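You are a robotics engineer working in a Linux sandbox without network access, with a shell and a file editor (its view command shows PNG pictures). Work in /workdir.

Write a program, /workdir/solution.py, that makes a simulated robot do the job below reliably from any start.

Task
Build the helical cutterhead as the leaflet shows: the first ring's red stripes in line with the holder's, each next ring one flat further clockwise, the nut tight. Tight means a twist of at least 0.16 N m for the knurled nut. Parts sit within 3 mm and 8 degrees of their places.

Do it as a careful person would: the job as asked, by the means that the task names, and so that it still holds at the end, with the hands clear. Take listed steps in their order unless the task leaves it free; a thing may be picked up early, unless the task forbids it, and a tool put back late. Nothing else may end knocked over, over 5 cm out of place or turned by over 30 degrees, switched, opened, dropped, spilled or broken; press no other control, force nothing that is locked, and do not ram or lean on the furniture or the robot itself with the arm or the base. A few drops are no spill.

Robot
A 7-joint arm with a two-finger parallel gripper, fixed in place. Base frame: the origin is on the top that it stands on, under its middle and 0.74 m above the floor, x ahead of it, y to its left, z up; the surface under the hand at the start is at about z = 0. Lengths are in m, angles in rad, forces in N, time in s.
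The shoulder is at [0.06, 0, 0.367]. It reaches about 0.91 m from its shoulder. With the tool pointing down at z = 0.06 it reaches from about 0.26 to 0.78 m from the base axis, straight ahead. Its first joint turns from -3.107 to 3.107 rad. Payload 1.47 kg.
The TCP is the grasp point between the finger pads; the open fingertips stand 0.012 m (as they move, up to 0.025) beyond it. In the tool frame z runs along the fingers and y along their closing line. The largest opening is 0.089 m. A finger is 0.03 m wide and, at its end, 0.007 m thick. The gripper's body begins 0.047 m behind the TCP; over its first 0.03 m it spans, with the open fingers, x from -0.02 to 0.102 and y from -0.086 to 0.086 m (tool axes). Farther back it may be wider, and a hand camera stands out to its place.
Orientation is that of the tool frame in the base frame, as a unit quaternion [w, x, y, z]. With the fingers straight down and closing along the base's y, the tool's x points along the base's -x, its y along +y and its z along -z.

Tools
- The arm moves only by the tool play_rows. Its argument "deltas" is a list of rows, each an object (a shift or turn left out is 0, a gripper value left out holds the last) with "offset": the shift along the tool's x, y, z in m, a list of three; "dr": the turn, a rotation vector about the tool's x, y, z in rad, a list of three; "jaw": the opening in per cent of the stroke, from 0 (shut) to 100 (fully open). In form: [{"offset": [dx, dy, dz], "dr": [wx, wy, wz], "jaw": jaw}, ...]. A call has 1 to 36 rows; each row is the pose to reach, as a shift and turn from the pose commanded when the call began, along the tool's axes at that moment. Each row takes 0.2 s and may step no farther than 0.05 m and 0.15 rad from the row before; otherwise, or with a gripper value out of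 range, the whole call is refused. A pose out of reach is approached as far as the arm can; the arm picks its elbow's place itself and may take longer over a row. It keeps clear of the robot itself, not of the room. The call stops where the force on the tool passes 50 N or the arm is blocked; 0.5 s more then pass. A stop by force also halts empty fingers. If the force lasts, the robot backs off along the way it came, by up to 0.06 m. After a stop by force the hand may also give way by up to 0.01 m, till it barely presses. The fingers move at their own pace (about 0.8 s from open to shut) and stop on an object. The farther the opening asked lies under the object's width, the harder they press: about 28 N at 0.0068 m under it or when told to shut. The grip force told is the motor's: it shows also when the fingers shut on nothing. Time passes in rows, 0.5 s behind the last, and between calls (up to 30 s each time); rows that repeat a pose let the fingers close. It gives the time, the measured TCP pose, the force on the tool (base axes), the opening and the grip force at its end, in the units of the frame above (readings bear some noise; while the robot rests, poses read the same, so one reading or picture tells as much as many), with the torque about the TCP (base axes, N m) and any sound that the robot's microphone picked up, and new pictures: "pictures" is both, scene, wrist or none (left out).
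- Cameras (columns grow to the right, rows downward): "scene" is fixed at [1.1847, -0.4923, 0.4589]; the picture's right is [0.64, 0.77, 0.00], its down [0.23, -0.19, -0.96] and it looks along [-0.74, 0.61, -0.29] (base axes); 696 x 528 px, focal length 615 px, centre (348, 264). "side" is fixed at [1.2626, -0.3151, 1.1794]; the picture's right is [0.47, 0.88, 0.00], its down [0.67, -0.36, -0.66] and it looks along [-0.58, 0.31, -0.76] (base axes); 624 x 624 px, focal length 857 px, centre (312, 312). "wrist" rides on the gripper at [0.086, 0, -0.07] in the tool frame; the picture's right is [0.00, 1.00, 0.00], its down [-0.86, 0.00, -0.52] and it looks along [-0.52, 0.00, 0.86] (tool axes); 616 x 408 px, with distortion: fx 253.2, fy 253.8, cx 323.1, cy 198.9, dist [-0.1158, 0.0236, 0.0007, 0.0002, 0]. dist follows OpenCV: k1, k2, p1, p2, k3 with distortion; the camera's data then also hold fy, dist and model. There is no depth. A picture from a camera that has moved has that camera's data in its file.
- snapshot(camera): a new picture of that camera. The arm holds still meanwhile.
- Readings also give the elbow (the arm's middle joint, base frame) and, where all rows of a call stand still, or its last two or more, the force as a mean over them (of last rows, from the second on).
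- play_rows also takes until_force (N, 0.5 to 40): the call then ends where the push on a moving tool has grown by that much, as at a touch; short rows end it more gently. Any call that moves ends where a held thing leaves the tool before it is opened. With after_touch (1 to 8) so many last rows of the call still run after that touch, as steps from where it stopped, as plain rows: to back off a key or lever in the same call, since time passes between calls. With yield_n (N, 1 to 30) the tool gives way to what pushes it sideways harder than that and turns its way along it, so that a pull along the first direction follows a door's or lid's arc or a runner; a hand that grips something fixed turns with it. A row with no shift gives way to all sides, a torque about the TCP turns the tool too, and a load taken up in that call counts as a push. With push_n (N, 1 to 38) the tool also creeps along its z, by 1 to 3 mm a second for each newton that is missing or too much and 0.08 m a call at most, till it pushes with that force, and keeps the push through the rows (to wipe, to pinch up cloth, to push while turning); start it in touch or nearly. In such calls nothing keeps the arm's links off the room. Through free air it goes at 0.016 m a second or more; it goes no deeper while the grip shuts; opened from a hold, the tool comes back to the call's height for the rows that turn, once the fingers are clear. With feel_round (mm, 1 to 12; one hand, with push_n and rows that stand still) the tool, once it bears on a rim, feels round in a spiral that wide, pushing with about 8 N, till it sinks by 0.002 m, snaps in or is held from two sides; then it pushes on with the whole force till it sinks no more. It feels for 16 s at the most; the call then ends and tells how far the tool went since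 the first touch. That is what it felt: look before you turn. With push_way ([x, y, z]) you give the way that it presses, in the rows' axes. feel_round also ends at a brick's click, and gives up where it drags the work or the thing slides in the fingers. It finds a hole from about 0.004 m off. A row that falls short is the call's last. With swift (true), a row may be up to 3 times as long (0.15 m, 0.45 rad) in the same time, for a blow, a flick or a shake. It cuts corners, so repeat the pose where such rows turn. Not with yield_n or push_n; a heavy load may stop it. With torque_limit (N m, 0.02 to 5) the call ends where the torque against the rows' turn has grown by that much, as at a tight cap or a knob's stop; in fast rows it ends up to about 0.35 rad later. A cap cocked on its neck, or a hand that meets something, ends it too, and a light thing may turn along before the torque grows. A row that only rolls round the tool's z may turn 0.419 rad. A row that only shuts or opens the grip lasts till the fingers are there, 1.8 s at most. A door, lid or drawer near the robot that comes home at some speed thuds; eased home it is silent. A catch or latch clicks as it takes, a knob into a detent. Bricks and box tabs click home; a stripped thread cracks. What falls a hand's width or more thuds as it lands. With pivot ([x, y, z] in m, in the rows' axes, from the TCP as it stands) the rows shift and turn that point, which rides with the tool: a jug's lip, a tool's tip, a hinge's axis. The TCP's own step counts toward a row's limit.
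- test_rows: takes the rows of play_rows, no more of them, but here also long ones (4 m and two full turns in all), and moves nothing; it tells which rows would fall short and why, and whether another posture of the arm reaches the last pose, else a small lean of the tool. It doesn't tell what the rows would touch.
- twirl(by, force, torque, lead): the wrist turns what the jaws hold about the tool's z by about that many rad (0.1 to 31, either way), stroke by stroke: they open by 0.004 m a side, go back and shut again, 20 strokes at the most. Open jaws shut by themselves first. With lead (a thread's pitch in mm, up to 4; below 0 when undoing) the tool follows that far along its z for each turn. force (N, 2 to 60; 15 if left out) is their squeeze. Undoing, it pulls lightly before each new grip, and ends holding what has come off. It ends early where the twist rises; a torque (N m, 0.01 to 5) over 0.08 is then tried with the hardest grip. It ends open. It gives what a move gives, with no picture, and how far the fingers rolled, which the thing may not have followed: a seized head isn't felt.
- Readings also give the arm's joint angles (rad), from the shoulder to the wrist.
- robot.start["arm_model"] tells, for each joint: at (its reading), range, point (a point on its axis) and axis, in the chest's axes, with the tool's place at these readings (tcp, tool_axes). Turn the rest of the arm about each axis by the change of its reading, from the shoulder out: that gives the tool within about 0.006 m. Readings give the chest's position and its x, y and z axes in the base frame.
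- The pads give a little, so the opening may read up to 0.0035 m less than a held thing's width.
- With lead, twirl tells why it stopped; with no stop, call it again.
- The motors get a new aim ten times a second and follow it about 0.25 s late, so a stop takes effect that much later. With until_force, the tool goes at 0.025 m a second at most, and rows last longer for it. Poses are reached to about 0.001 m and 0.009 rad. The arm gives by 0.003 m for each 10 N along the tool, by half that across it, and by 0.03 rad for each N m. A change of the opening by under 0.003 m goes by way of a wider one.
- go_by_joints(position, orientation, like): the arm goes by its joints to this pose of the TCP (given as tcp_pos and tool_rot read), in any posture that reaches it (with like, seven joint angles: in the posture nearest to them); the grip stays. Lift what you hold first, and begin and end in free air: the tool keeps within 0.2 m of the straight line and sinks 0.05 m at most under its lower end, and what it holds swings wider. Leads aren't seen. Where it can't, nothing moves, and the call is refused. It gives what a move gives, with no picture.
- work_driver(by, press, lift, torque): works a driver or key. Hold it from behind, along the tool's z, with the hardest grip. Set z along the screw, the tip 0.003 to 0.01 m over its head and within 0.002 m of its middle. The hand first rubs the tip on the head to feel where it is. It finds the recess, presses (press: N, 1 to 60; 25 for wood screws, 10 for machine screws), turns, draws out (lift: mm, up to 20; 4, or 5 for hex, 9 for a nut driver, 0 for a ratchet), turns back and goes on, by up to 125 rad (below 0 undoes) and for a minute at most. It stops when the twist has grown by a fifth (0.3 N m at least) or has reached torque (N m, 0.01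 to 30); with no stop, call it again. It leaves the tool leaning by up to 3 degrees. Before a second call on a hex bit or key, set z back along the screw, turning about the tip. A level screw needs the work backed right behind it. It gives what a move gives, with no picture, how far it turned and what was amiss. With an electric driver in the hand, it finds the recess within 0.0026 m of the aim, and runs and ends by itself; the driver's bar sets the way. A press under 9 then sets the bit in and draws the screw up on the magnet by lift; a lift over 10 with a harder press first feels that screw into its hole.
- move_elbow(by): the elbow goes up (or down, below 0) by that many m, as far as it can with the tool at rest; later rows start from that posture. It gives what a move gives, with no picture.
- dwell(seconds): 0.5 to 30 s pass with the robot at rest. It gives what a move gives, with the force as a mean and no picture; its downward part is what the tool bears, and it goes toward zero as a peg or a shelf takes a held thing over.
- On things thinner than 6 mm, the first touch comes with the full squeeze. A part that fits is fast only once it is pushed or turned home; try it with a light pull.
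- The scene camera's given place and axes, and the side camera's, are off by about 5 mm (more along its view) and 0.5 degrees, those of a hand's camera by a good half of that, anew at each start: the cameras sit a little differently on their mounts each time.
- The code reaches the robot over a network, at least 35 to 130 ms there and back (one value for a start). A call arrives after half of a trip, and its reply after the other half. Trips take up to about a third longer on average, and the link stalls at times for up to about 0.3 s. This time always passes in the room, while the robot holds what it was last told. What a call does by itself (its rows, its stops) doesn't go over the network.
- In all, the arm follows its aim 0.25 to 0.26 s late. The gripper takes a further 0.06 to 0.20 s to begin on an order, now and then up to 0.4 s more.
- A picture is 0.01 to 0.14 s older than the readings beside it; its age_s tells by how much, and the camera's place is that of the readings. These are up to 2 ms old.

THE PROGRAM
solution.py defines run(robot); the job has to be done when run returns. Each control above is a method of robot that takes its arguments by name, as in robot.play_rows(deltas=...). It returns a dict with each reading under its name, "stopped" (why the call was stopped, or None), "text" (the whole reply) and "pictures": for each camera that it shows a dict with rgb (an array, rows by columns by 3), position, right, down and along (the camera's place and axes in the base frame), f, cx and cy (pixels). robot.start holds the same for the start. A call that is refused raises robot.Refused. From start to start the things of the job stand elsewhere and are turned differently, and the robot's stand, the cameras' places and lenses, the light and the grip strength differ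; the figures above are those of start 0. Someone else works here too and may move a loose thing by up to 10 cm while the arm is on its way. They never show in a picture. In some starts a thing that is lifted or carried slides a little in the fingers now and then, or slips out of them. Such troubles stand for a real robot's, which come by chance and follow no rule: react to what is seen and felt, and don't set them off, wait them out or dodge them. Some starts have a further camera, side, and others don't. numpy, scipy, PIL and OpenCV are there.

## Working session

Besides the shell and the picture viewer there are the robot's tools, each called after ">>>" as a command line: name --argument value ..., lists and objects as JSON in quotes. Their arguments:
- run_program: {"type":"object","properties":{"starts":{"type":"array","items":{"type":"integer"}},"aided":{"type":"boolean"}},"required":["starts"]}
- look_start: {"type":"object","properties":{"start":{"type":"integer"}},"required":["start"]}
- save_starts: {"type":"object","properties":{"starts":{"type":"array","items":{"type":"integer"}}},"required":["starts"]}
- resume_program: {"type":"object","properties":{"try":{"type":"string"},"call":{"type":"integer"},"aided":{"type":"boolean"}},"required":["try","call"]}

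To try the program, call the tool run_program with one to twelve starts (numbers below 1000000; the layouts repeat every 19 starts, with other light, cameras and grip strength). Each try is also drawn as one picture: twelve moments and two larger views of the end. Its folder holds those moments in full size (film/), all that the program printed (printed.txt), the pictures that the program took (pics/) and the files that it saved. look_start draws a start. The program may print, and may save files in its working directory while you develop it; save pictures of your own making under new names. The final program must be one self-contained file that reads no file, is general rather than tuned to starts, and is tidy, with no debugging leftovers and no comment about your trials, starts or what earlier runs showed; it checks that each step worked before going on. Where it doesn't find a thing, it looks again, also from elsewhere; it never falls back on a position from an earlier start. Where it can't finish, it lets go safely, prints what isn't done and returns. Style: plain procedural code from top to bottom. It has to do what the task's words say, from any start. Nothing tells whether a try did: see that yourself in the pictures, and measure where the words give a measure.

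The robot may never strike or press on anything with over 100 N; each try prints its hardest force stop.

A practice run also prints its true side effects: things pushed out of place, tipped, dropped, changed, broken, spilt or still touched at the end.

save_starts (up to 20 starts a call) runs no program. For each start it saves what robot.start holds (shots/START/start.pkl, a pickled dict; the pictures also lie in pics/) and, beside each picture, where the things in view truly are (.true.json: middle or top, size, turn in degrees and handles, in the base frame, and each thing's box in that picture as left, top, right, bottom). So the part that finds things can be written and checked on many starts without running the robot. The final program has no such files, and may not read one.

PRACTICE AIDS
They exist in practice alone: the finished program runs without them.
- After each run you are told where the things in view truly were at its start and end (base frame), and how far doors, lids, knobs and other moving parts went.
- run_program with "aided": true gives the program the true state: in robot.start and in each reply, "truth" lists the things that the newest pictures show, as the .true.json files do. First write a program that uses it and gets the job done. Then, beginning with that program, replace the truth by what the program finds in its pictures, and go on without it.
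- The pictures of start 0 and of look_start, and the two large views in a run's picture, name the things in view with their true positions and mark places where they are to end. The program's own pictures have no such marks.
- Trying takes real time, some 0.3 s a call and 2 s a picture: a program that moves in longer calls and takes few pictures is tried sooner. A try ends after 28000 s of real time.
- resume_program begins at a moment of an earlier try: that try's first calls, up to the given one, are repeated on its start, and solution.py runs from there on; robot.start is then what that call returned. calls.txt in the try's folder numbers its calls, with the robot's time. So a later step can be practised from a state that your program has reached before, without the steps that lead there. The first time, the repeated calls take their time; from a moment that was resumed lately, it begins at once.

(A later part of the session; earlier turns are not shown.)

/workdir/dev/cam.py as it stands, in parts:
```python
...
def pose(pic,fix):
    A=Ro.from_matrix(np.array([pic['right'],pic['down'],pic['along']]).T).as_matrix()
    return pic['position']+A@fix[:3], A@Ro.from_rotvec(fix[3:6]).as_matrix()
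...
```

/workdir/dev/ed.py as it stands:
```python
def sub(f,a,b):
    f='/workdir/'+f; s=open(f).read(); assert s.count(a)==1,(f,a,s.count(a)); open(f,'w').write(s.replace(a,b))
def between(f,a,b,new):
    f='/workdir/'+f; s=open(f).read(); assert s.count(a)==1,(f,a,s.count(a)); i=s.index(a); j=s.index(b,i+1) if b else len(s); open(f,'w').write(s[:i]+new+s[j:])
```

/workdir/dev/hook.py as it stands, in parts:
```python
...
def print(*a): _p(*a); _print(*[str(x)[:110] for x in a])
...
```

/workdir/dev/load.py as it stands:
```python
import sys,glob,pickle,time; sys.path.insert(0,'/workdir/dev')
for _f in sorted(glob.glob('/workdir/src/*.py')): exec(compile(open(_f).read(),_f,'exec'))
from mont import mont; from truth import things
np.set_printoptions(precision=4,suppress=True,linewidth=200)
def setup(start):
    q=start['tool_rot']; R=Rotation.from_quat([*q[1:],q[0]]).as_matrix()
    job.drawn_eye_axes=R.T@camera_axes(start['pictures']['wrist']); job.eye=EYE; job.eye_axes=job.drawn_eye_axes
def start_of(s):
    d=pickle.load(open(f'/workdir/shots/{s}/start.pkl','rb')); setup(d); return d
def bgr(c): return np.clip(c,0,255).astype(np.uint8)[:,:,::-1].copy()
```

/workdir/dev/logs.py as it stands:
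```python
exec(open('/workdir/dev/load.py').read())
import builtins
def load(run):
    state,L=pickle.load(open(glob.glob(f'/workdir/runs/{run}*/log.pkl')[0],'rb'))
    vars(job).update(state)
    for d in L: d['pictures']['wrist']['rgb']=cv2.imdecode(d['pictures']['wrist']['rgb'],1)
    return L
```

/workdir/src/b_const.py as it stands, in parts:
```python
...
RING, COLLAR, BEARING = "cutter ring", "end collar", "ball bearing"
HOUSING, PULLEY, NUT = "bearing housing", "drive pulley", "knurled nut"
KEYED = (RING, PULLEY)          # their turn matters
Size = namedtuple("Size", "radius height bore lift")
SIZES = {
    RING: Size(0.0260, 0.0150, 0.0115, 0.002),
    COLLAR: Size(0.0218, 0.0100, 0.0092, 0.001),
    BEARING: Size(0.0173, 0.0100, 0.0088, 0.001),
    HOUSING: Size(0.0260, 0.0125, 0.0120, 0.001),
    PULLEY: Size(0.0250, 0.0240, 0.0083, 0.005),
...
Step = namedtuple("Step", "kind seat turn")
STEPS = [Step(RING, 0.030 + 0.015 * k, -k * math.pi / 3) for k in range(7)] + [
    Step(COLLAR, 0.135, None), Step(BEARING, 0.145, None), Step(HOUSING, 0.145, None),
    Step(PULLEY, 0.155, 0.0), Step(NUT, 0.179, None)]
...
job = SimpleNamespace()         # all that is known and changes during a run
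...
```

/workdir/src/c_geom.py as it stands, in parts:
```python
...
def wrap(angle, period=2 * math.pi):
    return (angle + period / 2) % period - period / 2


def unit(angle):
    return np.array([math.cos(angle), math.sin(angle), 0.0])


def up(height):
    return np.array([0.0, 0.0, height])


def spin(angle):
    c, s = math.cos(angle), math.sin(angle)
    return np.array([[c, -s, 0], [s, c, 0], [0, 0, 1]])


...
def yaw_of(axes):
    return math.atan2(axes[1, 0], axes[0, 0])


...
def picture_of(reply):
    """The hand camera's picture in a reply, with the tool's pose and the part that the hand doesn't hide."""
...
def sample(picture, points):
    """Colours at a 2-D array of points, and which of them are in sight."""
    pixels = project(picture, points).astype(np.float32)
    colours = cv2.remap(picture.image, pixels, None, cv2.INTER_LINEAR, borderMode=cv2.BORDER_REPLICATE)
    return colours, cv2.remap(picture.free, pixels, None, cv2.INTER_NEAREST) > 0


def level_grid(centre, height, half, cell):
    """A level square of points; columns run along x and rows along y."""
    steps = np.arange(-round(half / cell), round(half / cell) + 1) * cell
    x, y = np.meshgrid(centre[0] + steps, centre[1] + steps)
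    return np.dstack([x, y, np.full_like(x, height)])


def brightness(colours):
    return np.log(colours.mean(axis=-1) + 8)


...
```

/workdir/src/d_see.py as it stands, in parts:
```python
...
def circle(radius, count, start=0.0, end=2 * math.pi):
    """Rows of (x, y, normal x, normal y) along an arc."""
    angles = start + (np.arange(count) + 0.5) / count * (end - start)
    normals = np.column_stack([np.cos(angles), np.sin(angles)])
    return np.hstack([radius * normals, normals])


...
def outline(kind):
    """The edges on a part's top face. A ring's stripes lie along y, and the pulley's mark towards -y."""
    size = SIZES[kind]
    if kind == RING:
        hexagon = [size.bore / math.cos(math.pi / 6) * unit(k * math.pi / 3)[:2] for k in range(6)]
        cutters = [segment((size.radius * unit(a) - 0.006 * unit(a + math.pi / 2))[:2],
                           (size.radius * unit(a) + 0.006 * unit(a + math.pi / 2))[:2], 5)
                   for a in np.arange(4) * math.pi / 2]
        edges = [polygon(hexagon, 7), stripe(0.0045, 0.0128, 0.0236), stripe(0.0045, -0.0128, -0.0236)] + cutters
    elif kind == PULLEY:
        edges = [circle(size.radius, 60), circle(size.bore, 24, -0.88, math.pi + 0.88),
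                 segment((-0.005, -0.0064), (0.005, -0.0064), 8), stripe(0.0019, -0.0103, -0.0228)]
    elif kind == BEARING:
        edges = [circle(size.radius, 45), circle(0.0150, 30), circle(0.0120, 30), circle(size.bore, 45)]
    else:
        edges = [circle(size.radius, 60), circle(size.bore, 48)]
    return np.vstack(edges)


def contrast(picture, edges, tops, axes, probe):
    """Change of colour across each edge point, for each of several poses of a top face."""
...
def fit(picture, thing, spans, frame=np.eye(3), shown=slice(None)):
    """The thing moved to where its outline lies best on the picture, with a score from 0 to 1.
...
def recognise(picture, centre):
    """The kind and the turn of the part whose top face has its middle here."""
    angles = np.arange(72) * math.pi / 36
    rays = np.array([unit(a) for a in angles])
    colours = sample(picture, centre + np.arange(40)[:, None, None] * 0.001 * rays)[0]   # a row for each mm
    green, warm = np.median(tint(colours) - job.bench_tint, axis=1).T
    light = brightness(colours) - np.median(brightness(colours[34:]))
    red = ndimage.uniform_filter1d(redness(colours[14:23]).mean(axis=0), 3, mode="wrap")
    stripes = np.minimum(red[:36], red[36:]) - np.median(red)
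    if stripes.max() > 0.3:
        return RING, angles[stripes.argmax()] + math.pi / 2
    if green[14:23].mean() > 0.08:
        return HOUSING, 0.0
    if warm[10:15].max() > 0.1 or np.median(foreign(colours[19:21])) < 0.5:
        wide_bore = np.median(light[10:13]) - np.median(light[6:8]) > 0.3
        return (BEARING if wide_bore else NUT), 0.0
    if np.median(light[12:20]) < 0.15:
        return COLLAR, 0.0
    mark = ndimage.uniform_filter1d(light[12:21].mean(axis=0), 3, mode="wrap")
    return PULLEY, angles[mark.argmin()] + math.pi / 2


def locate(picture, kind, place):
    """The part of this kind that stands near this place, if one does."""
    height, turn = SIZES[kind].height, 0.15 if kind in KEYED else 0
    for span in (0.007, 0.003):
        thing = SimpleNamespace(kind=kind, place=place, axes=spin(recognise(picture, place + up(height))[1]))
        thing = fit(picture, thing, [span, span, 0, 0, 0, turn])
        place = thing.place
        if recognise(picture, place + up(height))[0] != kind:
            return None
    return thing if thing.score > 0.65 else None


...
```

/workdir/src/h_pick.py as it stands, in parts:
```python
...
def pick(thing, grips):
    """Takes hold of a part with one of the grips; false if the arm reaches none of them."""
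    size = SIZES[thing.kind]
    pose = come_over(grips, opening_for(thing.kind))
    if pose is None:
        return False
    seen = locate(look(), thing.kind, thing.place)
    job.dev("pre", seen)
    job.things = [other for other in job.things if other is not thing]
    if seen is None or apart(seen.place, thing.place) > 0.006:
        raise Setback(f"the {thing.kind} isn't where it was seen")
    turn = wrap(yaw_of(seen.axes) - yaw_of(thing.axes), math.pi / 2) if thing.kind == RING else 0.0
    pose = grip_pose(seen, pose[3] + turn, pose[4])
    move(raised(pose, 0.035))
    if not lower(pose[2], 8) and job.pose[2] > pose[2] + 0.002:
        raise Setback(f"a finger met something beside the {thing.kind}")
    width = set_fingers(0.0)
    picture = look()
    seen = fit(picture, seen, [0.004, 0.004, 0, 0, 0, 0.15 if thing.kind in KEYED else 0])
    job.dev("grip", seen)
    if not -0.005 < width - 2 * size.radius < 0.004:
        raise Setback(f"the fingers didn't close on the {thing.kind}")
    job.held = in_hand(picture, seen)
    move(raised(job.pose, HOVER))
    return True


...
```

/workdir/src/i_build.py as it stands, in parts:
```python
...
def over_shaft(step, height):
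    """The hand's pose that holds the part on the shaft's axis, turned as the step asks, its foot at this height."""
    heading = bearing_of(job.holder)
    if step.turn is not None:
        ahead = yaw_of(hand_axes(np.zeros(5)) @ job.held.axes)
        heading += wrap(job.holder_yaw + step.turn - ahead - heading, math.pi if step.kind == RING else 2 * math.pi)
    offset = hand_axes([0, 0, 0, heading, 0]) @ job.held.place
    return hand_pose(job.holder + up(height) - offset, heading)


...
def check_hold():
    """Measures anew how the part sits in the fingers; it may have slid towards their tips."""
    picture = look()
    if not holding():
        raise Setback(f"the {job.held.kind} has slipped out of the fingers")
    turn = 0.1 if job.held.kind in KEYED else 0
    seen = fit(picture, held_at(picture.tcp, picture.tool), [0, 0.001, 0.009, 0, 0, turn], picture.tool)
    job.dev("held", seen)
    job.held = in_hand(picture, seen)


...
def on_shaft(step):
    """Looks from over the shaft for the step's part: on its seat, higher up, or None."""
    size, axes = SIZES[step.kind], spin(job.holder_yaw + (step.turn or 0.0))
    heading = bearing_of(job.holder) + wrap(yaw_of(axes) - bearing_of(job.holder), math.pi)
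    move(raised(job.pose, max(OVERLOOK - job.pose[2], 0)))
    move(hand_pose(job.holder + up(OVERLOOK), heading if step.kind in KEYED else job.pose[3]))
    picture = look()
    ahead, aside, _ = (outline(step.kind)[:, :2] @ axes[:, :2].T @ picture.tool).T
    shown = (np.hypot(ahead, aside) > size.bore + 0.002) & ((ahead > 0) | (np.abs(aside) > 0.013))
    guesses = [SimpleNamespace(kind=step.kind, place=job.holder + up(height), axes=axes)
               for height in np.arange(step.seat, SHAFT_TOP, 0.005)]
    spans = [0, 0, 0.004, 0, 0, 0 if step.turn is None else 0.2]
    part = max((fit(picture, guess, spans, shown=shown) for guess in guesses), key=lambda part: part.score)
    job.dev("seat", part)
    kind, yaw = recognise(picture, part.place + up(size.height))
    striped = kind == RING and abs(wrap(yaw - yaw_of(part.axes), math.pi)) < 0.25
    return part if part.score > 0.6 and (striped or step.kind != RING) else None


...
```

View /workdir/start0/pics/000_side.png

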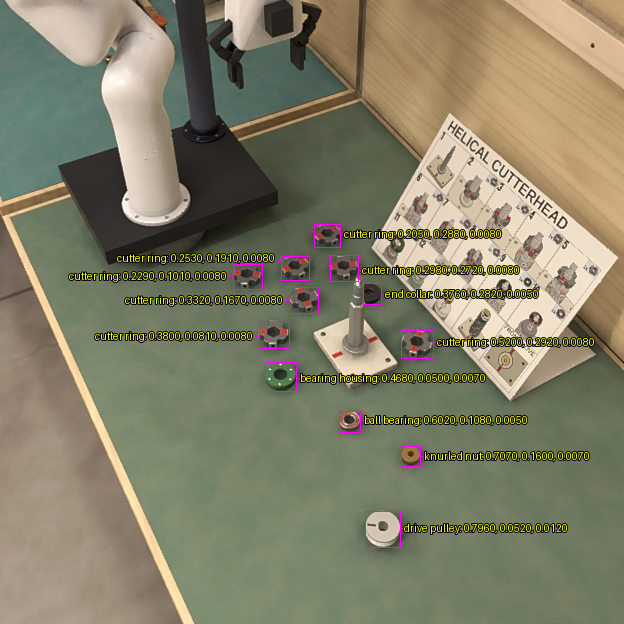

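```bash
cd /workdir && cat > dev/t13.py <<'EOF'
exec(open('/workdir/dev/logs.py').read())
ims=[]
for run in ['013_start17','013_start2','013_start3','013_start9','014_start10','014_start11','014_start4','014_start5','014_start6','014_start7']:
    L=load(run)
    for d in L:
        for tag,th in d['tags']:
            if th.kind==HOUSING and tag in('pre','grip'):
                p=picture_of(d)
                c=th.place+up(SIZES[HOUSING].height)
                angles=np.arange(72)*math.pi/36
                rays=np.array([unit(a) for a in angles])
                col=sample(p,c+np.arange(40)[:,None,None]*0.001*rays)[0]
                l=brightness(col)
                six=(l*np.exp(6j*angles)).mean(axis=1)
                T=[t for t in d['truth'] if t['name']==HOUSING][0]
                z=six[17:23].mean()
                print(run,tag,np.abs(six[14:26]).round(2),'turn %.1f'%wrap(math.degrees(np.angle(z))/6-T['yaw'],60))
                if tag=='pre': ims.append(bgr(sample(p,level_grid(c,c[2],0.03,0.0003))[0]))
cv2.imwrite('view/a.png',np.hstack(ims[:6]))
EOF
python3 dev/t13.py; ls pics | head; ls runs/014_start4 runs/014_start4/pics | head -30
```

```text
013_start17 pre [0.01 0.01 0.01 0.01 0.01 0.04 0.11 0.13 0.09 0.04 0.01 0.01] turn -0.3
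013_start17 grip [0.02 0.02 0.02 0.03 0.04 0.07 0.14 0.16 0.11 0.07 0.05 0.03] turn -2.8
013_start2 pre [0.   0.   0.   0.   0.   0.06 0.12 0.12 0.07 0.01 0.   0.01] turn 0.2
013_start2 grip [0.01 0.01 0.01 0.   0.01 0.04 0.11 0.13 0.08 0.03 0.02 0.01] turn 1.2
013_start3 pre [0.   0.   0.   0.   0.01 0.07 0.14 0.16 0.11 0.06 0.02 0.  ] turn 0.5
013_start3 grip [0.01 0.01 0.01 0.01 0.03 0.05 0.13 0.14 0.09 0.05 0.04 0.04] turn 1.7
013_start9 pre [0.   0.   0.   0.   0.   0.05 0.12 0.14 0.1  0.04 0.02 0.01] turn -0.3
013_start9 grip [0.02 0.01 0.01 0.01 0.02 0.05 0.13 0.15 0.1  0.06 0.05 0.02] turn -0.9
014_start10 pre [0.   0.   0.01 0.01 0.02 0.08 0.13 0.14 0.1  0.05 0.01 0.  ] turn -0.0
014_start10 grip [0.01 0.01 0.02 0.02 0.01 0.07 0.14 0.15 0.12 0.05 0.03 0.03] turn 1.6
014_start11 pre [0.   0.   0.   0.01 0.   0.09 0.16 0.16 0.1  0.04 0.   0.01] turn -0.2
014_start11 grip [0.   0.   0.01 0.01 0.05 0.07 0.12 0.13 0.1  0.06 0.03 0.02] turn 1.1
014_start4 pre [0.   0.   0.   0.   0.   0.05 0.12 0.13 0.09 0.04 0.   0.  ] turn 0.1
014_start4 grip [0.02 0.03 0.02 0.03 0.03 0.04 0.09 0.11 0.07 0.04 0.03 0.04] turn -3.1
014_start5 pre [0.01 0.01 0.01 0.   0.   0.05 0.13 0.14 0.1  0.05 0.02 0.01] turn -0.0
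014_start5 grip [0.   0.   0.01 0.01 0.02 0.04 0.1  0.11 0.05 0.01 0.03 0.05] turn -2.4
014_start6 pre [0.   0.   0.   0.   0.01 0.04 0.11 0.13 0.08 0.03 0.01 0.  ] turn 0.5
014_start6 grip [0.02 0.02 0.03 0.03 0.03 0.05 0.13 0.16 0.09 0.05 0.03 0.03] turn 3.9
014_start7 pre [0.   0.   0.   0.   0.   0.05 0.13 0.15 0.1  0.05 0.02 0.  ] turn -0.2
014_start7 grip [0.02 0.02 0.01 0.02 0.03 0.06 0.13 0.16 0.1  0.05 0.04 0.03] turn -0.8
runs/014_start4:
calls.txt
dev.txt
film
film.png
log.pkl
pics
printed.txt
solution.py

runs/014_start4/pics:
000_scene.json
000_scene.png
000_side.json
000_side.png
000_wrist.json
000_wrist.png
002_wrist.json
002_wrist.png
005_wrist.json
005_wrist.png
008_wrist.json
008_wrist.png
011_wrist.json
011_wrist.png
013_wrist.json
013_wrist.png
018_wrist.json
018_wrist.png
022_wrist.json
```

```bash
cd /workdir && ls -la view pics | head -40; ls runs/00[2-5]*/pics | head -80; cat runs/003_start0/calls.txt | head -40
```

```text
pics:
total 8
drwxr-xr-x  2 agent agent 4096 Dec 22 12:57 .
drwxr-xr-x 10 agent agent 4096 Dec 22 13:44 ..

view:
total 23880
drwxr-xr-x  2 agent agent    4096 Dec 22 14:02 .
drwxr-xr-x 10 agent agent    4096 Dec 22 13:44 ..
-rw-r--r--  1 agent agent  240725 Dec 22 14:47 a.png
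-rw-r--r--  1 agent agent 1302653 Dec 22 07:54 b.png
-rw-r--r--  1 agent agent 4468233 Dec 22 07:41 scene_a.png
-rw-r--r--  1 agent agent 5074473 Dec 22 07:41 scene_b.png
-rw-r--r--  1 agent agent  960977 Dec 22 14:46 show.png
-rw-r--r--  1 agent agent 1114544 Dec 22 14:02 show_a.png
-rw-r--r--  1 agent agent 2443101 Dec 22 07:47 top_a.png
-rw-r--r--  1 agent agent 2375041 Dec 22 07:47 top_b.png
-rw-r--r--  1 agent agent 3043779 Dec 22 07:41 wrist_a.png
-rw-r--r--  1 agent agent 3400132 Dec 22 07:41 wrist_b.png
000_side.png
1 3.4 s play_rows
2 4.8 s play_rows
3 4.8 s snapshot
4 6.2 s play_rows
5 6.3 s snapshot
6 7.5 s play_rows
7 8.3 s play_rows
8 8.4 s snapshot
9 9.2 s play_rows
10 9.2 s snapshot
11 10.0 s play_rows
12 10.8 s play_rows
13 10.8 s snapshot
14 11.6 s play_rows
15 11.7 s snapshot
16 12.5 s play_rows
17 12.6 s snapshot
18 13.3 s play_rows
19 14.7 s play_rows
20 16.3 s play_rows
21 16.4 s snapshot
22 19.8 s play_rows
23 21.7 s play_rows
24 22.9 s play_rows
25 23.0 s snapshot
26 24.2 s play_rows
27 24.2 s snapshot
28 27.6 s play_rows
29 28.8 s play_rows
30 28.9 s snapshot
31 30.1 s play_rows
32 30.3 s snapshot
33 33.7 s play_rows
34 36.7 s play_rows
35 37.5 s play_rows
36 37.5 s snapshot
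37 38.3 s play_rows
38 40.3 s play_rows
39 41.8 s play_rows
40 41.9 s snapshot
```

View /workdir/view/show.png

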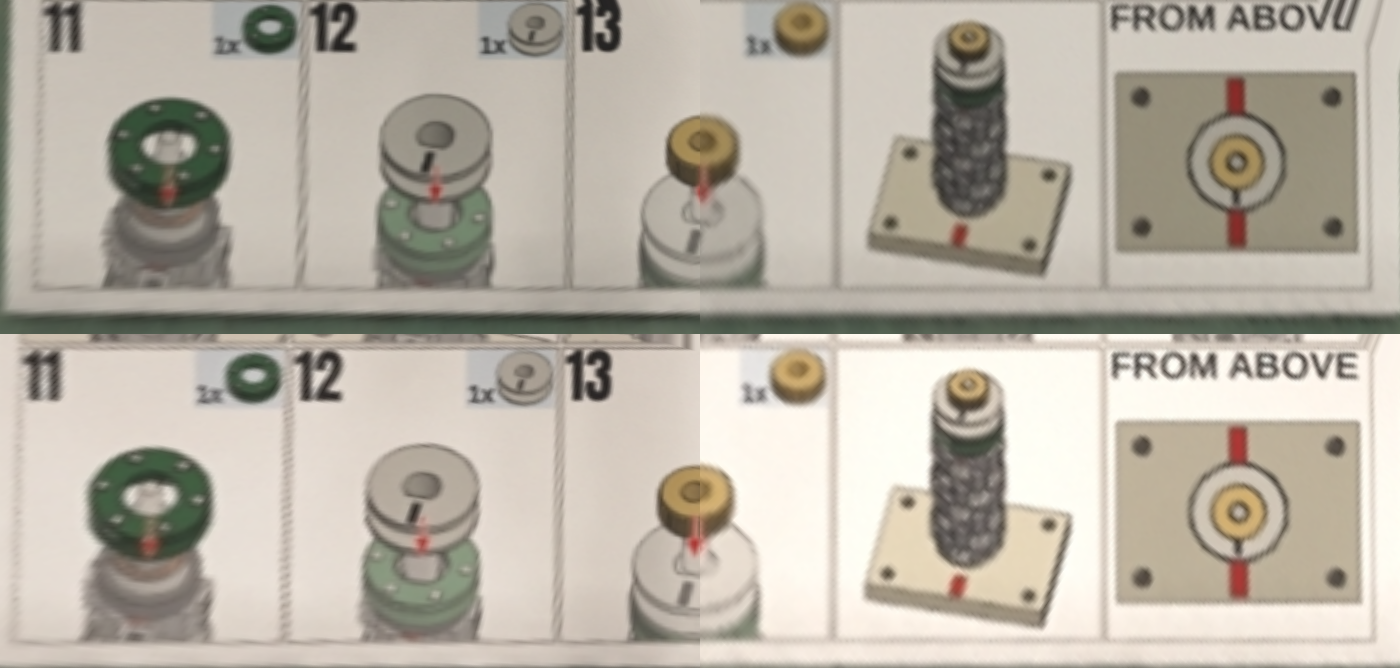

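```bash
cd /workdir && grep -h "text:" runs/01[34]*/dev.txt | cut -c1-170 | head -40; echo; sed -n 1,45p runs/014_start4/dev.txt | cut -c1-200; tail -30 runs/014_start4/dev.txt | cut -c1-220
```

```text
   [32] text: out of reach, approached as far as the arm can: row 1 [-0.243, -0.389, 0.506, 2.396, 0.211, 1.098, 1.382]
   [52] text: out of reach, approached as far as the arm can: row 1 [0.578, -0.85, 0.108, 2.817, 0.115, 0.911, -0.089]
   [139] text: out of reach, approached as far as the arm can: row 1 [1.48, -0.881, -0.278, 2.812, -0.291, 0.944, 0.232]
   [161] text: out of reach, approached as far as the arm can: row 1 [1.089, -0.328, -0.531, 2.436, -0.257, 0.742, 0.19]
   [179] text: out of reach, approached as far as the arm can: row 1 [1.007, -0.721, -0.356, 2.719, -0.333, 0.873, 0.264]
   [236] text: out of reach, approached as far as the arm can: row 1 [-0.578, 0.756, -0.133, 1.047, -0.452, 1.599, 2.026]
   [319] text: out of reach, approached as far as the arm can: row 1 [0.103, -0.855, 0.157, 2.796, 0.157, 0.983, -0.12]
   [6] text: out of reach, approached as far as the arm can: row 1 [-1.504, -0.442, -0.099, 2.571, 0.154, 0.759, -0.635]
   [9] text: out of reach, approached as far as the arm can: row 1 [-1.41, -0.764, 0.3, 2.618, 0.344, 0.785, -0.255]
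   [15] text: out of reach, approached as far as the arm can: row 1 [-1.607, -0.351, 0.597, 2.367, -0.003, 1.079, 1.623]
   [57] text: out of reach, approached as far as the arm can: row 1 [-0.791, -0.798, -0.157, 2.705, -0.117, 1.23, -1.045]
   [91] text: out of reach, approached as far as the arm can: row 1 [-1.794, -0.648, 0.264, 2.611, 0.173, 1.168, 1.422]
   [112] text: out of reach, approached as far as the arm can: row 1 [-0.386, -0.88, 0.23, 2.808, 0.241, 0.979, -0.197]
   [137] text: out of reach, approached as far as the arm can: row 1 [-0.949, -0.759, -0.314, 2.677, -0.236, 1.21, 0.23]
   [140] text: out of reach, approached as far as the arm can: row 1 [-0.92, -0.791, -0.337, 2.662, -0.213, 1.398, 0.237]
   [150] text: out of reach, approached as far as the arm can: row 1 [1.072, 0.579, -2.742, 2.522, 0.201, 1.318, -0.206]
   [157] text: out of reach, approached as far as the arm can: row 1 [1.293, 0.873, -2.937, 2.772, 0.194, 1.101, -0.18]
   [160] text: out of reach, approached as far as the arm can: row 1 [1.121, 0.717, -2.787, 2.635, 0.246, 1.201, -0.014]
   [170] text: out of reach, approached as far as the arm can: row 1 [-0.389, -0.374, -0.621, 2.358, -0.243, 1.108, 0.178]
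   [185] text: out of reach, approached as far as the arm can: row 1 [-0.487, -0.731, -0.194, 2.669, -0.141, 1.196, 0.134]
   [197] text: out of reach, approached as far as the arm can: row 1 [-0.18, -0.562, -0.372, 2.515, -0.185, 1.314, 0.182]
   [204] text: out of reach, approached as far as the arm can: row 1 [-0.257, -0.89, -0.3, 2.765, -0.283, 1.124, 0.25]
   [207] text: out of reach, approached as far as the arm can: row 1 [-0.386, -0.689, -0.192, 2.644, -0.131, 1.182, -0.538]
   [245] text: out of reach, approached as far as the arm can: row 1 [-0.297, -0.869, 0.223, 2.77, 0.204, 1.101, -0.188]
   [345] text: out of reach, approached as far as the arm can: row 1 [-0.873, -0.927, -0.342, 2.826, -0.374, 0.983, 0.309]
   [358] text: out of reach, approached as far as the arm can: row 1 [-1.089, -0.449, -0.429, 2.433, -0.171, 1.279, 0.168]
   [181] text: out of reach, approached as far as the arm can: row 1 [0.531, -0.717, 0.112, 2.67, 0.079, 1.185, -0.075]
   [75] text: out of reach, approached as far as the arm can: row 1 [0.454, -0.876, 0.147, 2.829, 0.155, 0.922, -0.122]
   [128] text: out of reach, approached as far as the arm can: row 1 [0.714, -0.899, 0.187, 2.834, 0.209, 0.941, -0.169]
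   [151] text: out of reach, approached as far as the arm can: row 1 [1.358, -0.89, 0.051, 2.834, 0.051, 0.93, -0.037]
   [222] text: heard: thud [0.661, 0.682, -0.145, 1.094, 0.098, 1.37, -0.009]
   [172] text: out of reach, approached as far as the arm can: row 1 [2.707, -0.106, -2.388, 1.967, -0.082, 1.098, -1.216]
   [206] text: out of reach, approached as far as the arm can: row 1 [2.59, -0.328, -2.26, 1.895, -0.389, 0.719, 0.255]
   [218] text: out of reach, approached as far as the arm can: row 1 [2.246, -0.239, -1.871, 1.96, -0.251, 1.122, 0.188]
   [231] text: out of reach, approached as far as the arm can: row 1 [2.307, 0.314, -2.269, 2.347, 0.363, 0.766, -0.271]
   [266] text: out of reach, approached as far as the arm can: row 1 [2.573, -0.435, -2.642, 1.581, -0.243, 1.035, 0.147]
   [275] text: out of reach, approached as far as the arm can: row 1 [2.714, -0.546, -2.768, 1.349, -0.199, 1.283, 0.188]
   [297] text: out of reach, approached as far as the arm can: row 1 [2.482, -0.241, -2.281, 1.941, -0.262, 0.792, 0.18]
   [300] text: out of reach, approached as far as the arm can: row 1 [2.875, -0.661, -2.508, 1.248, -0.382, 1.351, 0.169]
   [310] text: out of reach, approached as far as the arm can: row 1 [2.288, -0.182, -1.939, 1.976, -0.187, 1.108, 0.138]

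[13 30s] calibrated 26 0.12 F [-0.3  0.8  0.4] w 0.0888
[13 30s] leaflet 0.86 F [-0.3  0.8  0.4] w 0.0888
[18 40s] track [ 2.9  1.6 -5.1] 0.007 [0.141, 0.267, -0.202, 2.18, 0.866, 0.932, 0.935]
[19 40s] track [ 2.5  1.8 -4.9] 0.006 [0.143, 0.265, -0.202, 2.183, 0.864, 0.929, 0.937]
[28 59s] calibrated 51 0.15 F [0.4 0.  0. ] w 0.0888
[28 59s] bench holder [529.8 140.1   0.3] 0.0 eye [-0.7  0.9  5.2] leaflet [ -0.1 185.1   0.2] 11
[30 72s] hover cutter ring [410.7 261.5   0.3] yaw 143 score 1.00 rel -0.00 lean 0.26 err [-0.3  0.5 -0.2] tilt 0 yaw -0.1
[34 79s] pre F [0.  0.2 0.5] w 0.0628
Setback: the cutter ring isn't where it was seen.
[34 79s] setback F [0.  0.2 0.5] w 0.0628
[39 88s] elbow [0.295, -0.77, 0.272, 2.763, 0.271, 0.871, -0.211] F [ 0.   0.5 -1. ] w 0.0888
   [40] text: out of reach, approached as far as the arm can: row 1 [0.48, -0.742, 0.099, 2.766, 0.098, 0.85, -0.075]
[40 89s] elbow [0.48, -0.742, 0.099, 2.766, 0.098, 0.85, -0.075] chest axes: [[1.0, 0.0, 0.0], [0.0, 1.0, 0.0], [0.0, 0.0, 1.0]] F [-0.4  0.2  0.7] w 0.0888
[41 90s] hover cutter ring [379.7 209.6   0.3] yaw 146 score 1.00 rel 0.00 lean 0.26 err [-0.3  0.6 -0.2] tilt 0 yaw -0.6
[45 96s] pre cutter ring [379.9 209.6   0.3] yaw 147 score 1.00 rel 0.40 lean 0.00 err [-0.1  0.6 -0.2] tilt 0 yaw -0.2
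[49 102s] grip cutter ring [379.4 209.6   0.3] yaw 147 score 0.99 rel 0.41 lean 0.00 err [-0.6 -0.4 -0.2] tilt 0 yaw -0.2
[53 108s] held cutter ring [529.8 142.4 214.7] yaw -180 score 0.97 rel 1.28 lean 0.00 err [-0.2 -0.5  0.2] tilt 0 yaw 0.1
[56 114s] down 0.0944 F [ 0.1 -2.5 -0.9] w 0.0518
[60 120s] seat cutter ring [529.8 140.1  28.8] yaw 0 score 0.93 rel -0.29 lean 0.00 err [-0.2  0.1 -1.7] tilt 0 yaw 0.0
[63 124s] hover cutter ring [353.  101.3   0.3] yaw -176 score 1.00 rel 0.00 lean 0.21 err [ 0.   0.3 -0.2] tilt 0 yaw -0.7
[66 129s] track [ 1.1 -4.8  2.3] 0.004 [0.527, 0.188, -0.161, 2.801, 0.199, 0.161, 0.098]
[67 130s] track [ 0.8 -4.7  2.4] 0.001 [0.529, 0.187, -0.162, 2.803, 0.199, 0.155, 0.098]
[67 130s] pre cutter ring [353.3 101.2   0.3] yaw -176 score 0.98 rel -0.26 lean 0.00 err [ 0.3  0.2 -0.2] tilt 0 yaw -0.5
[71 135s] grip cutter ring [353.3 100.9   0.3] yaw -175 score 0.86 rel -0.25 lean 0.00 err [ 0.3 -0.1 -0.2] tilt 0 yaw -0.4
[75 142s] held cutter ring [528.7 140.  214.7] yaw 120 score 0.88 rel -1.34 lean 0.00 err [-0.3  0.1  0.2] tilt 0 yaw 0.3
[78 148s] down 0.0797 F [ 0.1  0.7 -2.2] w 0.0519
[82 152s] seat cutter ring [529.8 140.1  44.8] yaw -60 score 0.92 rel -1.34 lean 0.00 err [-0.2  0.1 -0.7] tilt 0 yaw 0.0
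[84 157s] hover cutter ring [726.6 154.9   0.3] yaw -147 score 1.00 rel 0.00 lean 0.32 err [-0.4 -0.1 -0.2] tilt 0 yaw -0.1
[88 162s] pre cutter ring [727.2 155.1   0.3] yaw -147 score 0.99 rel 0.35 lean 0.00 err [ 0.2  0.1 -0.2] tilt 0 yaw -0.3
[92 168s] grip cutter ring [726.9 155.1   0.3] yaw -147 score 0.96 rel 0.34 lean 0.00 err [-0.1  0.1 -0.2] tilt 0 yaw -0.1
[96 174s] held cutter ring [530.5 141.7 216.8] yaw -120 score 0.93 rel 0.76 lean 0.00 err [-0.6  0.7  0.3] tilt 0 yaw -0.1
[99 180s] down 0.0661 F [-0.3 -0.9 -1.6] w 0.0518
[103 184s] seat cutter ring [529.8 140.1  59.8] yaw -120 score 0.92 rel 0.76 lean 0.00 err [-0.2  0.1 -0.7] tilt 0 yaw -0.2
[106 189s] hover cutter ring [402.6 -16.1   0.3] yaw 155 score 1.00 rel 0.00 lean 0.26 err [-0.4 -0.1 -0.2] tilt 0 yaw 0.4
[110 194s] pre cutter ring [403.  -16.3   0.3] yaw 155 score 0.97 rel -0.38 lean 0.00 err [ 0.  -0.3 -0.2] tilt 0 yaw 0.4
[114 200s] grip cutter ring [403.2 -15.5   0.3] yaw 156 score 0.86 rel -0.38 lean 0.00 err [ 0.2  0.5 -0.2] tilt 0 yaw 0.6
[118 208s] held cutter ring [529.6 141.1 215.9] yaw -180 score 0.82 rel -0.29 lean 0.00 err [0.6 0.2 0.4] tilt 0 yaw 0.1
[121 214s] down 0.0508 F [1.8 2.1 0.3] w 0.0521
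[125 218s] seat cutter ring [529.8 140.1  74.9] yaw 180 score 0.91 rel -0.29 lean 0.00 err [-0.2  0.1 -0.6] tilt 0 yaw -0.4
[127 222s] hover cutter ring [315.1  20.    0.3] yaw -105 score 1.00 rel 0.00 lean 0.08 err [ 0.1  0.  -0.2] tilt 0 yaw 0.0
[131 227s] pre cutter ring [315.1  20.1   0.3] yaw -105 score 0.96 rel -0.34 lean 0.00 err [ 0.1  0.1 -0.2] tilt 0 yaw 0.4
[135 232s] grip cutter ring [315.   19.8   0.3] yaw -105 score 0.86 rel -0.33 lean 0.00 err [-0.   0.8 -0.2] tilt 0 yaw 0.3
[139 239s] held cutter ring [528.9 141.4 212.5] yaw -60 score 0.95 rel 0.23 lean 0.00 err [-0.   0.4 -0. ] tilt 0 yaw 0.0
[142 245s] down 0.0352 F [ 0.8 -2.3 -1.2] w 0.0520
[146 252s] seat cutter ring [529.8 140.1  90.1] yaw 120 score 0.91 rel -1.34 lean 0.00 err [-0.2  0.1 -0.4] tilt 0 yaw 0.0
[273 450s] hover bearing housing [615.8 233.9   0.3] yaw 0 score 0.87 rel -0.00 lean 0.26 err [-0.2 -0.1  0.3] tilt 0
[277 456s] pre bearing housing [615.4 233.9   0.3] yaw 0 score 0.91 rel -0.05 lean 0.00 err [-0.6 -0.1  0.3] tilt 0
[281 461s] grip bearing housing [614.6 234.4   0.3] yaw 0 score 0.88 rel -0.05 lean 0.00 err [-0.4  0.4  0.3] tilt 0
[285 467s] held bearing housing [528.6 137.8 214.5] yaw -3 score 0.86 rel 0.00 lean 0.00 err [-0.3 -0.2  0.5] tilt 0
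[290 475s] press 0.0021 push [-1.9 -0.4  5.2] F [-1.5 -0.8  4.8] w 0.0518
[290 475s] down 0.0001 F [-1.5 -0.8  4.8] w 0.0518
[294 479s] seat bearing housing [529.8 140.1 144.9] yaw 0 score 0.84 rel 0.00 lean 0.00 err [-0.2 -0.9 -0.1] tilt 0
[296 482s] hover drive pulley [610.9   3.    0.3] yaw 119 score 0.98 rel 0.00 lean 0.26 err [-0.1  0.   0.3] tilt 0 yaw -0.1
[300 487s] pre drive pulley [610.7   2.8   0.3] yaw 119 score 0.95 rel -0.02 lean 0.00 err [-0.3 -0.2  0.3] tilt 0 yaw 0.3
[304 492s] grip drive pulley [611.    3.5   0.3] yaw 119 score 0.87 rel -0.02 lean 0.00 err [-0.   0.5  0.3] tilt 1 yaw 0.2
[309 502s] held drive pulley [528.7 139.2 213.4] yaw 0 score 0.87 rel -2.39 lean 0.00 err [-0.3  0.2  0.4] tilt 1 yaw 0.2
[314 509s] press 0.0019 push [-2.7 -2.3  6. ] F [-2.7 -2.5  5. ] w 0.0499
[316 510s] down 0.0000 F [ 1.7 -1.9  4. ] w 0.0499
[320 518s] seat drive pulley [529.8 140.1 155.4] yaw -0 score 0.87 rel -0.29 lean 0.00 err [-0.2  0.1  0.4] tilt 0 yaw -0.1
[322 521s] hover knurled nut [750.4  50.4   0.3] yaw 0 score 1.00 rel -0.00 lean 0.35 err [ 0.4  0.4 -0.2] tilt 0
[326 526s] pre knurled nut [750.4  50.5   0.3] yaw 0 score 0.93 rel -0.07 lean 0.00 err [ 0.4  0.5 -0.2] tilt 0
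[330 532s] grip knurled nut [750.3  51.1   0.3] yaw 0 score 0.87 rel -0.07 lean 0.00 err [ 0.3  0.1 -0.2] tilt 0
[334 538s] held knurled nut [528.8 143.2 215.4] yaw 17 score 0.86 rel 0.00 lean 0.00 err [-0.2  0.2 -0.1] tilt 0
[339 544s] press 0.0014 push [ 0.1 -0.3  0.7] F [ 0.2  0.2 -0.5] w 0.0298
[339 544s] down -0.0006 F [ 0.2  0.2 -0.5] w 0.0298
[340 585s] twirl 12.008 None F [-0.4  0.5 -1.1] w 0.0449
[342 635s] twirl 12.008 None F [-0.2 -0.8  0.2] w 0.0443
[344 684s] twirl 12.008 None F [0.7 0.8 0.2] w 0.0447
   [346 709s] twirl: the twist at the wrist rose to the torque asked for
[346 709s] twirl 1.78 the twist at the wrist rose to the torque asked for F [ 0.5 -0.2 -0.5] w 0.0447
   [348 721s] twirl: the twist at the wrist rose to the torque asked for
[348 721s] twirl 0.017 the twist at the wrist rose to the torque asked for F [-0.1 -0.8 -0.4] w 0.0447
[352 725s] seat knurled nut [529.8 140.1 178.4] yaw 0 score 0.86 rel 0.80 lean 0.00 err [-0.2  0.1 -1.1] tilt 0
The cutterhead is built.
real 551 s, cpu 26 s, robot 726 s, calls 353
```

```bash
cd /workdir && grep -B2 -A3 -h -i "left the\|leaves\|slipped\|no longer" runs/0*/dev.txt runs/00*/printed.txt 2>/dev/null | cut -c1-200 | head -120
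```

```text
[119 205s] pre cutter ring [ 650.3 -458.     0.5] yaw 140 score 1.00 rel 0.00 lean 0.15 err [ 0.3 -0.   0. ] tilt 0 yaw 0.2
[123 211s] grip cutter ring [ 650.6 -458.2    0.5] yaw 141 score 0.98 rel -0.01 lean 0.15 err [-0.4 -0.2  0. ] tilt 0 yaw -0.2
   [125 214s] play_rows: stopped in row 8: the held thing left the tool; the commanded pose is now the measured one
Setback: stopped in row 8: the held thing left the tool; the commanded pose is now the measured one.
[125 214s] setback F [ 0.  -0.9  1.5] w 0.0000
[132 224s] hover cutter ring [ 642.6 -450.5    0.5] yaw 141 score 1.00 rel 0.00 lean 0.46 err [-0.4 -0.5  0. ] tilt 0 yaw -1.3
[136 230s] pre cutter ring [ 642.7 -450.4    0.5] yaw 142 score 1.00 rel 0.00 lean 0.15 err [-0.3 -0.4  0. ] tilt 0 yaw -0.4
--
[191 316s] pre cutter ring [ 611.6 -279.7    0.5] yaw 103 score 0.97 rel 0.68 lean 0.00 err [-0.4  0.3  0. ] tilt 0 yaw 0.8
[195 322s] grip cutter ring [ 611.7 -280.4    0.5] yaw 102 score 0.93 rel 0.69 lean 0.00 err [-0.3 -0.4  0. ] tilt 0 yaw -0.6
   [197 324s] play_rows: stopped in row 3: the held thing left the tool; the commanded pose is now the measured one
Setback: stopped in row 3: the held thing left the tool; the commanded pose is now the measured one.
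[197 324s] setback F [ 2.1 -0.9  5. ] w 0.0000
[198 326s] track [-3.6  3.1 -6.6] 0.007 [-0.866, 0.824, 0.515, 1.55, -0.48, 0.902, -0.405]
[199 327s] track [-5.   2.2 -7.3] 0.009 [-0.883, 0.747, 0.541, 1.541, -0.435, 0.984, -0.433]
--
[216 375s] pre end collar [643.1 371.7   0.4] yaw 0 score 0.88 rel -0.04 lean 0.00 err [0.1 0.7 0.4] tilt 0
[220 381s] grip end collar [642.7 371.7   0.4] yaw 0 score 0.84 rel -0.04 lean 0.00 err [-0.3 -0.3  0.4] tilt 0
   [222 384s] play_rows: stopped in row 9: the held thing left the tool; the commanded pose is now the measured one
   [222] text: heard: thud [0.661, 0.682, -0.145, 1.094, 0.098, 1.37, -0.009]
Setback: stopped in row 9: the held thing left the tool; the commanded pose is now the measured one.
[222 384s] setback F [-0.7  1.2  1.1] w 0.0000
[229 393s] hover end collar [630.8 363.2   0.4] yaw 0 score 0.86 rel 0.00 lean 0.31 err [-0.2  0.2  0.4] tilt 0
[233 399s] pre end collar [631.  363.7   0.4] yaw 0 score 0.88 rel -0.04 lean 0.00 err [-0.   0.7  0.4] tilt 0
--
[103 190s] pre cutter ring [289.8 138.7   0.4] yaw -142 score 1.00 rel 0.11 lean 0.00 err [ 0.8 -0.3 -0.1] tilt 0 yaw 0.5
[107 195s] grip cutter ring [289.8 138.2   0.4] yaw -143 score 0.99 rel 0.11 lean 0.00 err [-0.2 -0.8 -0.1] tilt 0 yaw 0.4
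   [109 200s] play_rows: stopped in row 13: the held thing left the tool; the commanded pose is now the measured one
   [109] text: heard: thud [0.564, -0.042, -0.037, 2.107, -0.002, 1.086, 0.426]
Setback: stopped in row 13: the held thing left the tool; the commanded pose is now the measured one.
[109 200s] setback F [-0.9  0.3 -0.6] w 0.0000
[115 209s] elbow [0.035, -0.939, 0.443, 2.782, 0.457, 1.059, -0.377] F [ 0.5 -0.2 -0.7] w 0.0889
   [116] text: out of reach, approached as far as the arm can: row 1 [0.265, -0.873, 0.246, 2.789, 0.248, 1.0, -0.201]
--
[56 108s] pre cutter ring [380.   81.4  -0. ] yaw 150 score 0.97 rel -0.76 lean 0.00 err [ 0.   0.4 -0.5] tilt 0 yaw -0.6
[60 113s] grip cutter ring [379.6  81.7  -0. ] yaw 151 score 0.90 rel -0.77 lean 0.00 err [-0.4  0.7 -0.5] tilt 0 yaw -0.3
   [62 117s] play_rows: stopped in row 10: the held thing left the tool; the commanded pose is now the measured one
   [62] heard: thud
   [62] text: heard: thud
Trying again: stopped in row 10: the held thing left the tool; the commanded pose is now the measured one.
[62 117s] setback F [-0.2  0.  -1. ] w 0.0005
[70 127s] hover cutter ring [381.4  81.2   0. ] yaw 150 score 1.00 rel -0.00 lean 0.26 err [ 0.4  0.2 -0.5] tilt 0 yaw -0.6
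[74 133s] pre cutter ring [381.3  81.6   0. ] yaw 150 score 0.98 rel -0.76 lean 0.00 err [ 0.3  0.6 -0.5] tilt 0 yaw -0.8
[78 138s] grip cutter ring [381.  82.   0.] yaw 151 score 0.90 rel -0.77 lean 0.00 err [-1.   1.  -0.5] tilt 0 yaw 0.5
   [80 143s] play_rows: stopped in row 12: the held thing left the tool; the commanded pose is now the measured one
   [80] heard: thud
   [80] text: heard: thud
Trying again: stopped in row 12: the held thing left the tool; the commanded pose is now the measured one.
[80 143s] setback F [0.  0.7 0.2] w 0.0000
[87 153s] hover cutter ring [402.3  99.3   0. ] yaw 144 score 1.00 rel 0.00 lean 0.26 err [ 0.3  0.3 -0.5] tilt 0 yaw -0.3
[91 162s] pre cutter ring [402.3  99.3   0. ] yaw 144 score 0.99 rel -2.49 lean 0.00 err [ 0.3  0.3 -0.5] tilt 0 yaw -0.2
--
[159 279s] pre cutter ring [252.6 190.8   0. ] yaw -177 score 0.99 rel -0.73 lean 0.00 err [-0.4 -0.2 -0.5] tilt 0 yaw -0.4
[163 284s] grip cutter ring [252.3 190.9   0. ] yaw -177 score 0.91 rel -0.74 lean 0.00 err [-0.7 -0.1 -0.5] tilt 0 yaw -0.5
   [165 289s] play_rows: stopped in row 14: the held thing left the tool; the commanded pose is now the measured one
   [165] heard: thud
   [165] text: heard: thud
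Trying again: stopped in row 14: the held thing left the tool; the commanded pose is now the measured one.
[165 289s] setback F [ 0.3 -0.1  0.2] w 0.0000
[172 299s] hover cutter ring [283.5 167.5   0. ] yaw 171 score 1.00 rel -0.00 lean 0.14 err [ 0.5  0.5 -0.5] tilt 0 yaw -0.3
[176 304s] pre cutter ring [283.2 166.8   0. ] yaw 171 score 1.00 rel 0.77 lean 0.00 err [ 0.2 -0.2 -0.5] tilt 0 yaw -0.0
[180 310s] grip cutter ring [283.5 166.    0. ] yaw 171 score 0.98 rel 0.77 lean 0.00 err [-0.5 -1.  -0.5] tilt 0 yaw -0.1
   [182 312s] play_rows: stopped in row 3: the held thing left the tool; the commanded pose is now the measured one
Trying again: stopped in row 3: the held thing left the tool; the commanded pose is now the measured one.
[182 312s] setback F [-0.4 -0.7 -0.8] w 0.0000
[189 321s] hover cutter ring [288.3 167.5   0. ] yaw 170 score 1.00 rel -0.00 lean 0.15 err [ 0.3  0.5 -0.5] tilt 0 yaw 0.2
[193 326s] pre cutter ring [287.9 166.9   0. ] yaw 170 score 1.00 rel 0.77 lean 0.00 err [-0.1 -0.1 -0.5] tilt 0 yaw 0.3
--
[317 518s] pre drive pulley [795.4  52.1  -0. ] yaw -34 score 0.97 rel 0.00 lean 0.15 err [-0.6  0.1 -0. ] tilt 0 yaw 0.7
[321 523s] grip drive pulley [796.   51.8   0. ] yaw -35 score 0.89 rel -0.00 lean 0.15 err [-1.  -0.2 -0. ] tilt 0 yaw 0.4
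   [322 525s] play_rows: stopped in row 2: the held thing left the tool; the commanded pose is now the measured one
Trying again: stopped in row 2: the held thing left the tool; the commanded pose is now the measured one.
[322 525s] setback F [ 0.5  0.1 -0.1] w 0.0000
[329 534s] hover drive pulley [798.7  52.    0. ] yaw -41 score 0.99 rel -0.00 lean 0.47 err [-0.3 -0.   0. ] tilt 0 yaw -0.5
[333 541s] pre drive pulley [798.   52.1  -0. ] yaw -40 score 0.97 rel 0.00 lean 0.15 err [-1.   0.1 -0. ] tilt 0 yaw 0.1
```

```bash
cd /workdir && cp -r src src_bak2 && cat > /tmp/e1.py <<'EOF'
exec(open('/workdir/dev/ed.py').read())
sub('src/b_const.py','KEYED = (RING, PULLEY)          # their turn matters\n',
    'PERIODS = {RING: math.pi, HOUSING: math.pi / 3, PULLEY: 2 * math.pi}    # marked parts look alike after this turn\n')
sub('src/b_const.py','Step(HOUSING, 0.145, None)','Step(HOUSING, 0.145, 0.0)')
sub('src/d_see.py','''    """The edges on a part's top face. A ring's stripes lie along y, and the pulley's mark towards -y."""''',
'''    """The edges on a part's top face: a ring's stripes on y, the pulley's mark on -y, a housing's screw on x."""''')
sub('src/d_see.py','''    else:
        edges = [circle(size.radius, 60), circle(size.bore, 48)]
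''','''    else:
        edges = [circle(size.radius, 60), circle(size.bore, 48)]
    if kind == HOUSING:
        edges += [circle(0.0018, 5) + [*(0.0207 * unit(k * math.pi / 3)[:2]), 0, 0] for k in range(6)]
''')
sub('src/d_see.py','return HOUSING, 0.0','return HOUSING, np.angle((light[19:23] * np.exp(6j * angles)).sum()) / 6')
sub('src/d_see.py','0.15 if kind in KEYED else 0','0.15 if kind in PERIODS else 0')
sub('src/h_pick.py','thing.kind in KEYED','thing.kind in PERIODS')
sub('src/i_build.py','job.held.kind in KEYED','job.held.kind in PERIODS')
sub('src/i_build.py','math.pi if step.kind == RING else 2 * math.pi)','PERIODS[step.kind])')
sub('src/i_build.py','heading if step.kind in KEYED else job.pose[3]','heading if step.kind in (RING, PULLEY) else job.pose[3]')
EOF
python3 /tmp/e1.py; cat dev/t12.py; python3 dev/t12.py "bearing housing" 013_start17 013_start2 013_start3 013_start9 014_start10 014_start11 014_start4 014_start5 014_start6 014_start7 2>&1 | tail -50
```

```text
exec(open('/workdir/dev/logs.py').read())
# close-view errors from perturbed starts
rng=np.random.default_rng(0); R={}
for run in sys.argv[2:]:
    L=load(run)
    for d in L:
        for tag,th in d['tags']:
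            if th is None or sys.argv[1] not in th.kind or tag not in ('pre','grip') or 'truth' not in d: continue
            T=[x for x in d['truth'] if x['name']==th.kind and apart(np.array(x['centre']),th.place)<0.004]
            if not T: continue
            p=picture_of(d); c=np.array([*T[0]['centre'][:2],job.holder[2]])
            for k in range(3):
                g=c+[*rng.uniform(-.002,.002,2),0]
                s=locate(p,th.kind,g) if tag=='pre' else fit(p,SimpleNamespace(kind=th.kind,place=g,axes=th.axes),[.004,.004,0,0,0,0])
                R.setdefault((th.kind,tag),[]).append([*((s.place-c)@p.tool)[:2]*1000,s.score] if s else [9,9,0])
for k,v in R.items(): v=np.array(v); print(k,len(v),'mean',v.mean(0).round(2),'sd',v.std(0).round(2),'max',np.abs(v[:,:2]).max(0).round(1),'min score %.2f'%v[:,2].min())
('bearing housing', 'pre') 30 mean [-0.55  0.29  0.91] sd [0.27 0.28 0.02] max [1.  0.8] min score 0.88
('bearing housing', 'grip') 30 mean [-0.6   0.14  0.76] sd [0.29 0.45 0.03] max [1.4 1.1] min score 0.73
```

```bash
cd /workdir && cat > dev/t13.py <<'EOF'
exec(open('/workdir/dev/logs.py').read())
for run in ['013_start17','013_start2','013_start3','013_start9','014_start10','014_start11','014_start4','014_start5','014_start6','014_start7']:
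    L=load(run); out=[]
    for d in L:
        for tag,th in d['tags']:
            if th is not None and th.kind==HOUSING:
                p=picture_of(d)
                T=[t for t in d['truth'] if t['name']==HOUSING]
                if not T: continue
                T=T[0]; g=SimpleNamespace(kind=HOUSING,place=th.place,axes=spin(math.radians(T['yaw']+3)))
                if tag in('hover','pre'): s=locate(p,HOUSING,th.place)
                elif tag=='grip': s=fit(p,g,[.004,.004,0,0,0,.15])
                elif tag=='held': s=fit(p,g,[0,.001,.009,0,0,.1],p.tool)
                else:
                    ahead, aside, _ = (outline(HOUSING)[:, :2] @ g.axes[:, :2].T @ p.tool).T
                    shown = (np.hypot(ahead, aside) > 0.012 + 0.002) & ((ahead > 0) | (np.abs(aside) > 0.013))
                    s=fit(p,g,[0,0,.004,0,0,.2],shown=shown)
                out.append('%s %.1f %.2f %s'%(tag,wrap(math.degrees(yaw_of(s.axes))-T['yaw'],60),s.score,((s.place+up(.007)-T['centre'])*1000).round(1)))
    print(run,' | '.join(out))
EOF
python3 dev/t13.py
```

```text
013_start17 hover -0.1 0.89 [ 0.1 -0.1  0.1] | pre 0.4 0.91 [ 0.1 -0.1  0.1] | grip 0.9 0.89 [-0.4 -0.   0.1] | held 0.7 0.87 [-0.1 -0.4 -0.3] | seat 0.1 0.89 [-0.  0. -0.]
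013_start2 hover -0.1 0.89 [-0.5  0.1  0.5] | pre 0.6 0.92 [-0.5 -0.1  0.5] | grip 0.2 0.90 [-0.5 -0.   0.5] | held -0.5 0.87 [ 0.1 -0.1  0.9] | seat 0.1 0.88 [-0.9  0.9  0.1]
013_start3 hover 0.6 0.91 [-1.   0.2  0.3] | pre -0.4 0.89 [-0.7  0.5  0.3] | grip -1.6 0.87 [-0.3  0.6  0.3] | held 0.3 0.82 [-0.7 -0.3  0.8] | seat -0.6 0.83 [-1.  -0.2  0.5]
013_start9 hover -0.1 0.91 [-0.2 -0.9  0.6] | pre -0.0 0.91 [-1.   0.   0.6] | grip 0.3 0.87 [-1.   0.1  0.6] | held -0.0 0.88 [-0.7 -0.8  0.7] | seat 0.1 0.89 [-1.2 -0.4  1. ]
014_start10 hover 0.5 0.90 [-0.6 -0.7  0.4] | pre 0.1 0.89 [-0.9 -0.6  0.4] | grip 0.2 0.87 [-1.2 -1.1  0.4] | held -0.3 0.77 [-1.2 -1.   1. ] | seat -2.3 0.80 [-1.1 -0.9  0.7]
014_start11 hover 0.1 0.91 [ 0.1 -0.2  0.1] | pre -0.5 0.89 [-0.1 -0.6  0.1] | grip 0.8 0.86 [-0.5 -0.4  0.1] | held -0.8 0.85 [-0.5  0.2 -0.1] | seat 0.1 0.88 [ 0.1 -0.8  0.6]
014_start4 hover 0.2 0.90 [-0.2 -0.4  0.3] | pre -0.2 0.92 [-0.4 -0.1  0.3] | grip 0.8 0.88 [-0.3  0.5  0.3] | held 0.9 0.87 [-0.4 -0.2  0.5] | seat -0.3 0.88 [-0.2 -0.9 -0.1]
014_start5 hover 0.5 0.91 [ 0.2 -0.7  0.4] | pre 0.6 0.89 [-0.1 -0.7  0.4] | grip 0.3 0.89 [-0.2 -1.3  0.4] | held -0.8 0.78 [-1.5 -2.1 -0.4] | seat -0.6 0.88 [-0.7 -0.2  1.2]
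014_start6 hover 0.3 0.91 [-0.2  0.   0.5] | pre 0.5 0.93 [-0.6 -0.   0.5] | grip 0.4 0.91 [-0.4  0.1  0.5] | held -0.4 0.87 [-0.6 -0.3  1.4] | seat -0.6 0.90 [-0.  -0.7 -0. ]
014_start7 hover -0.5 0.89 [ 0.7 -0.7  0.5] | pre -0.4 0.94 [-0.1 -0.6  0.5] | grip 0.2 0.91 [-0.7 -0.5  0.5] | held -0.9 0.88 [-0.6 -0.5  0.9] | seat -0.8 0.90 [ 0.2 -0.1  1. ]
```

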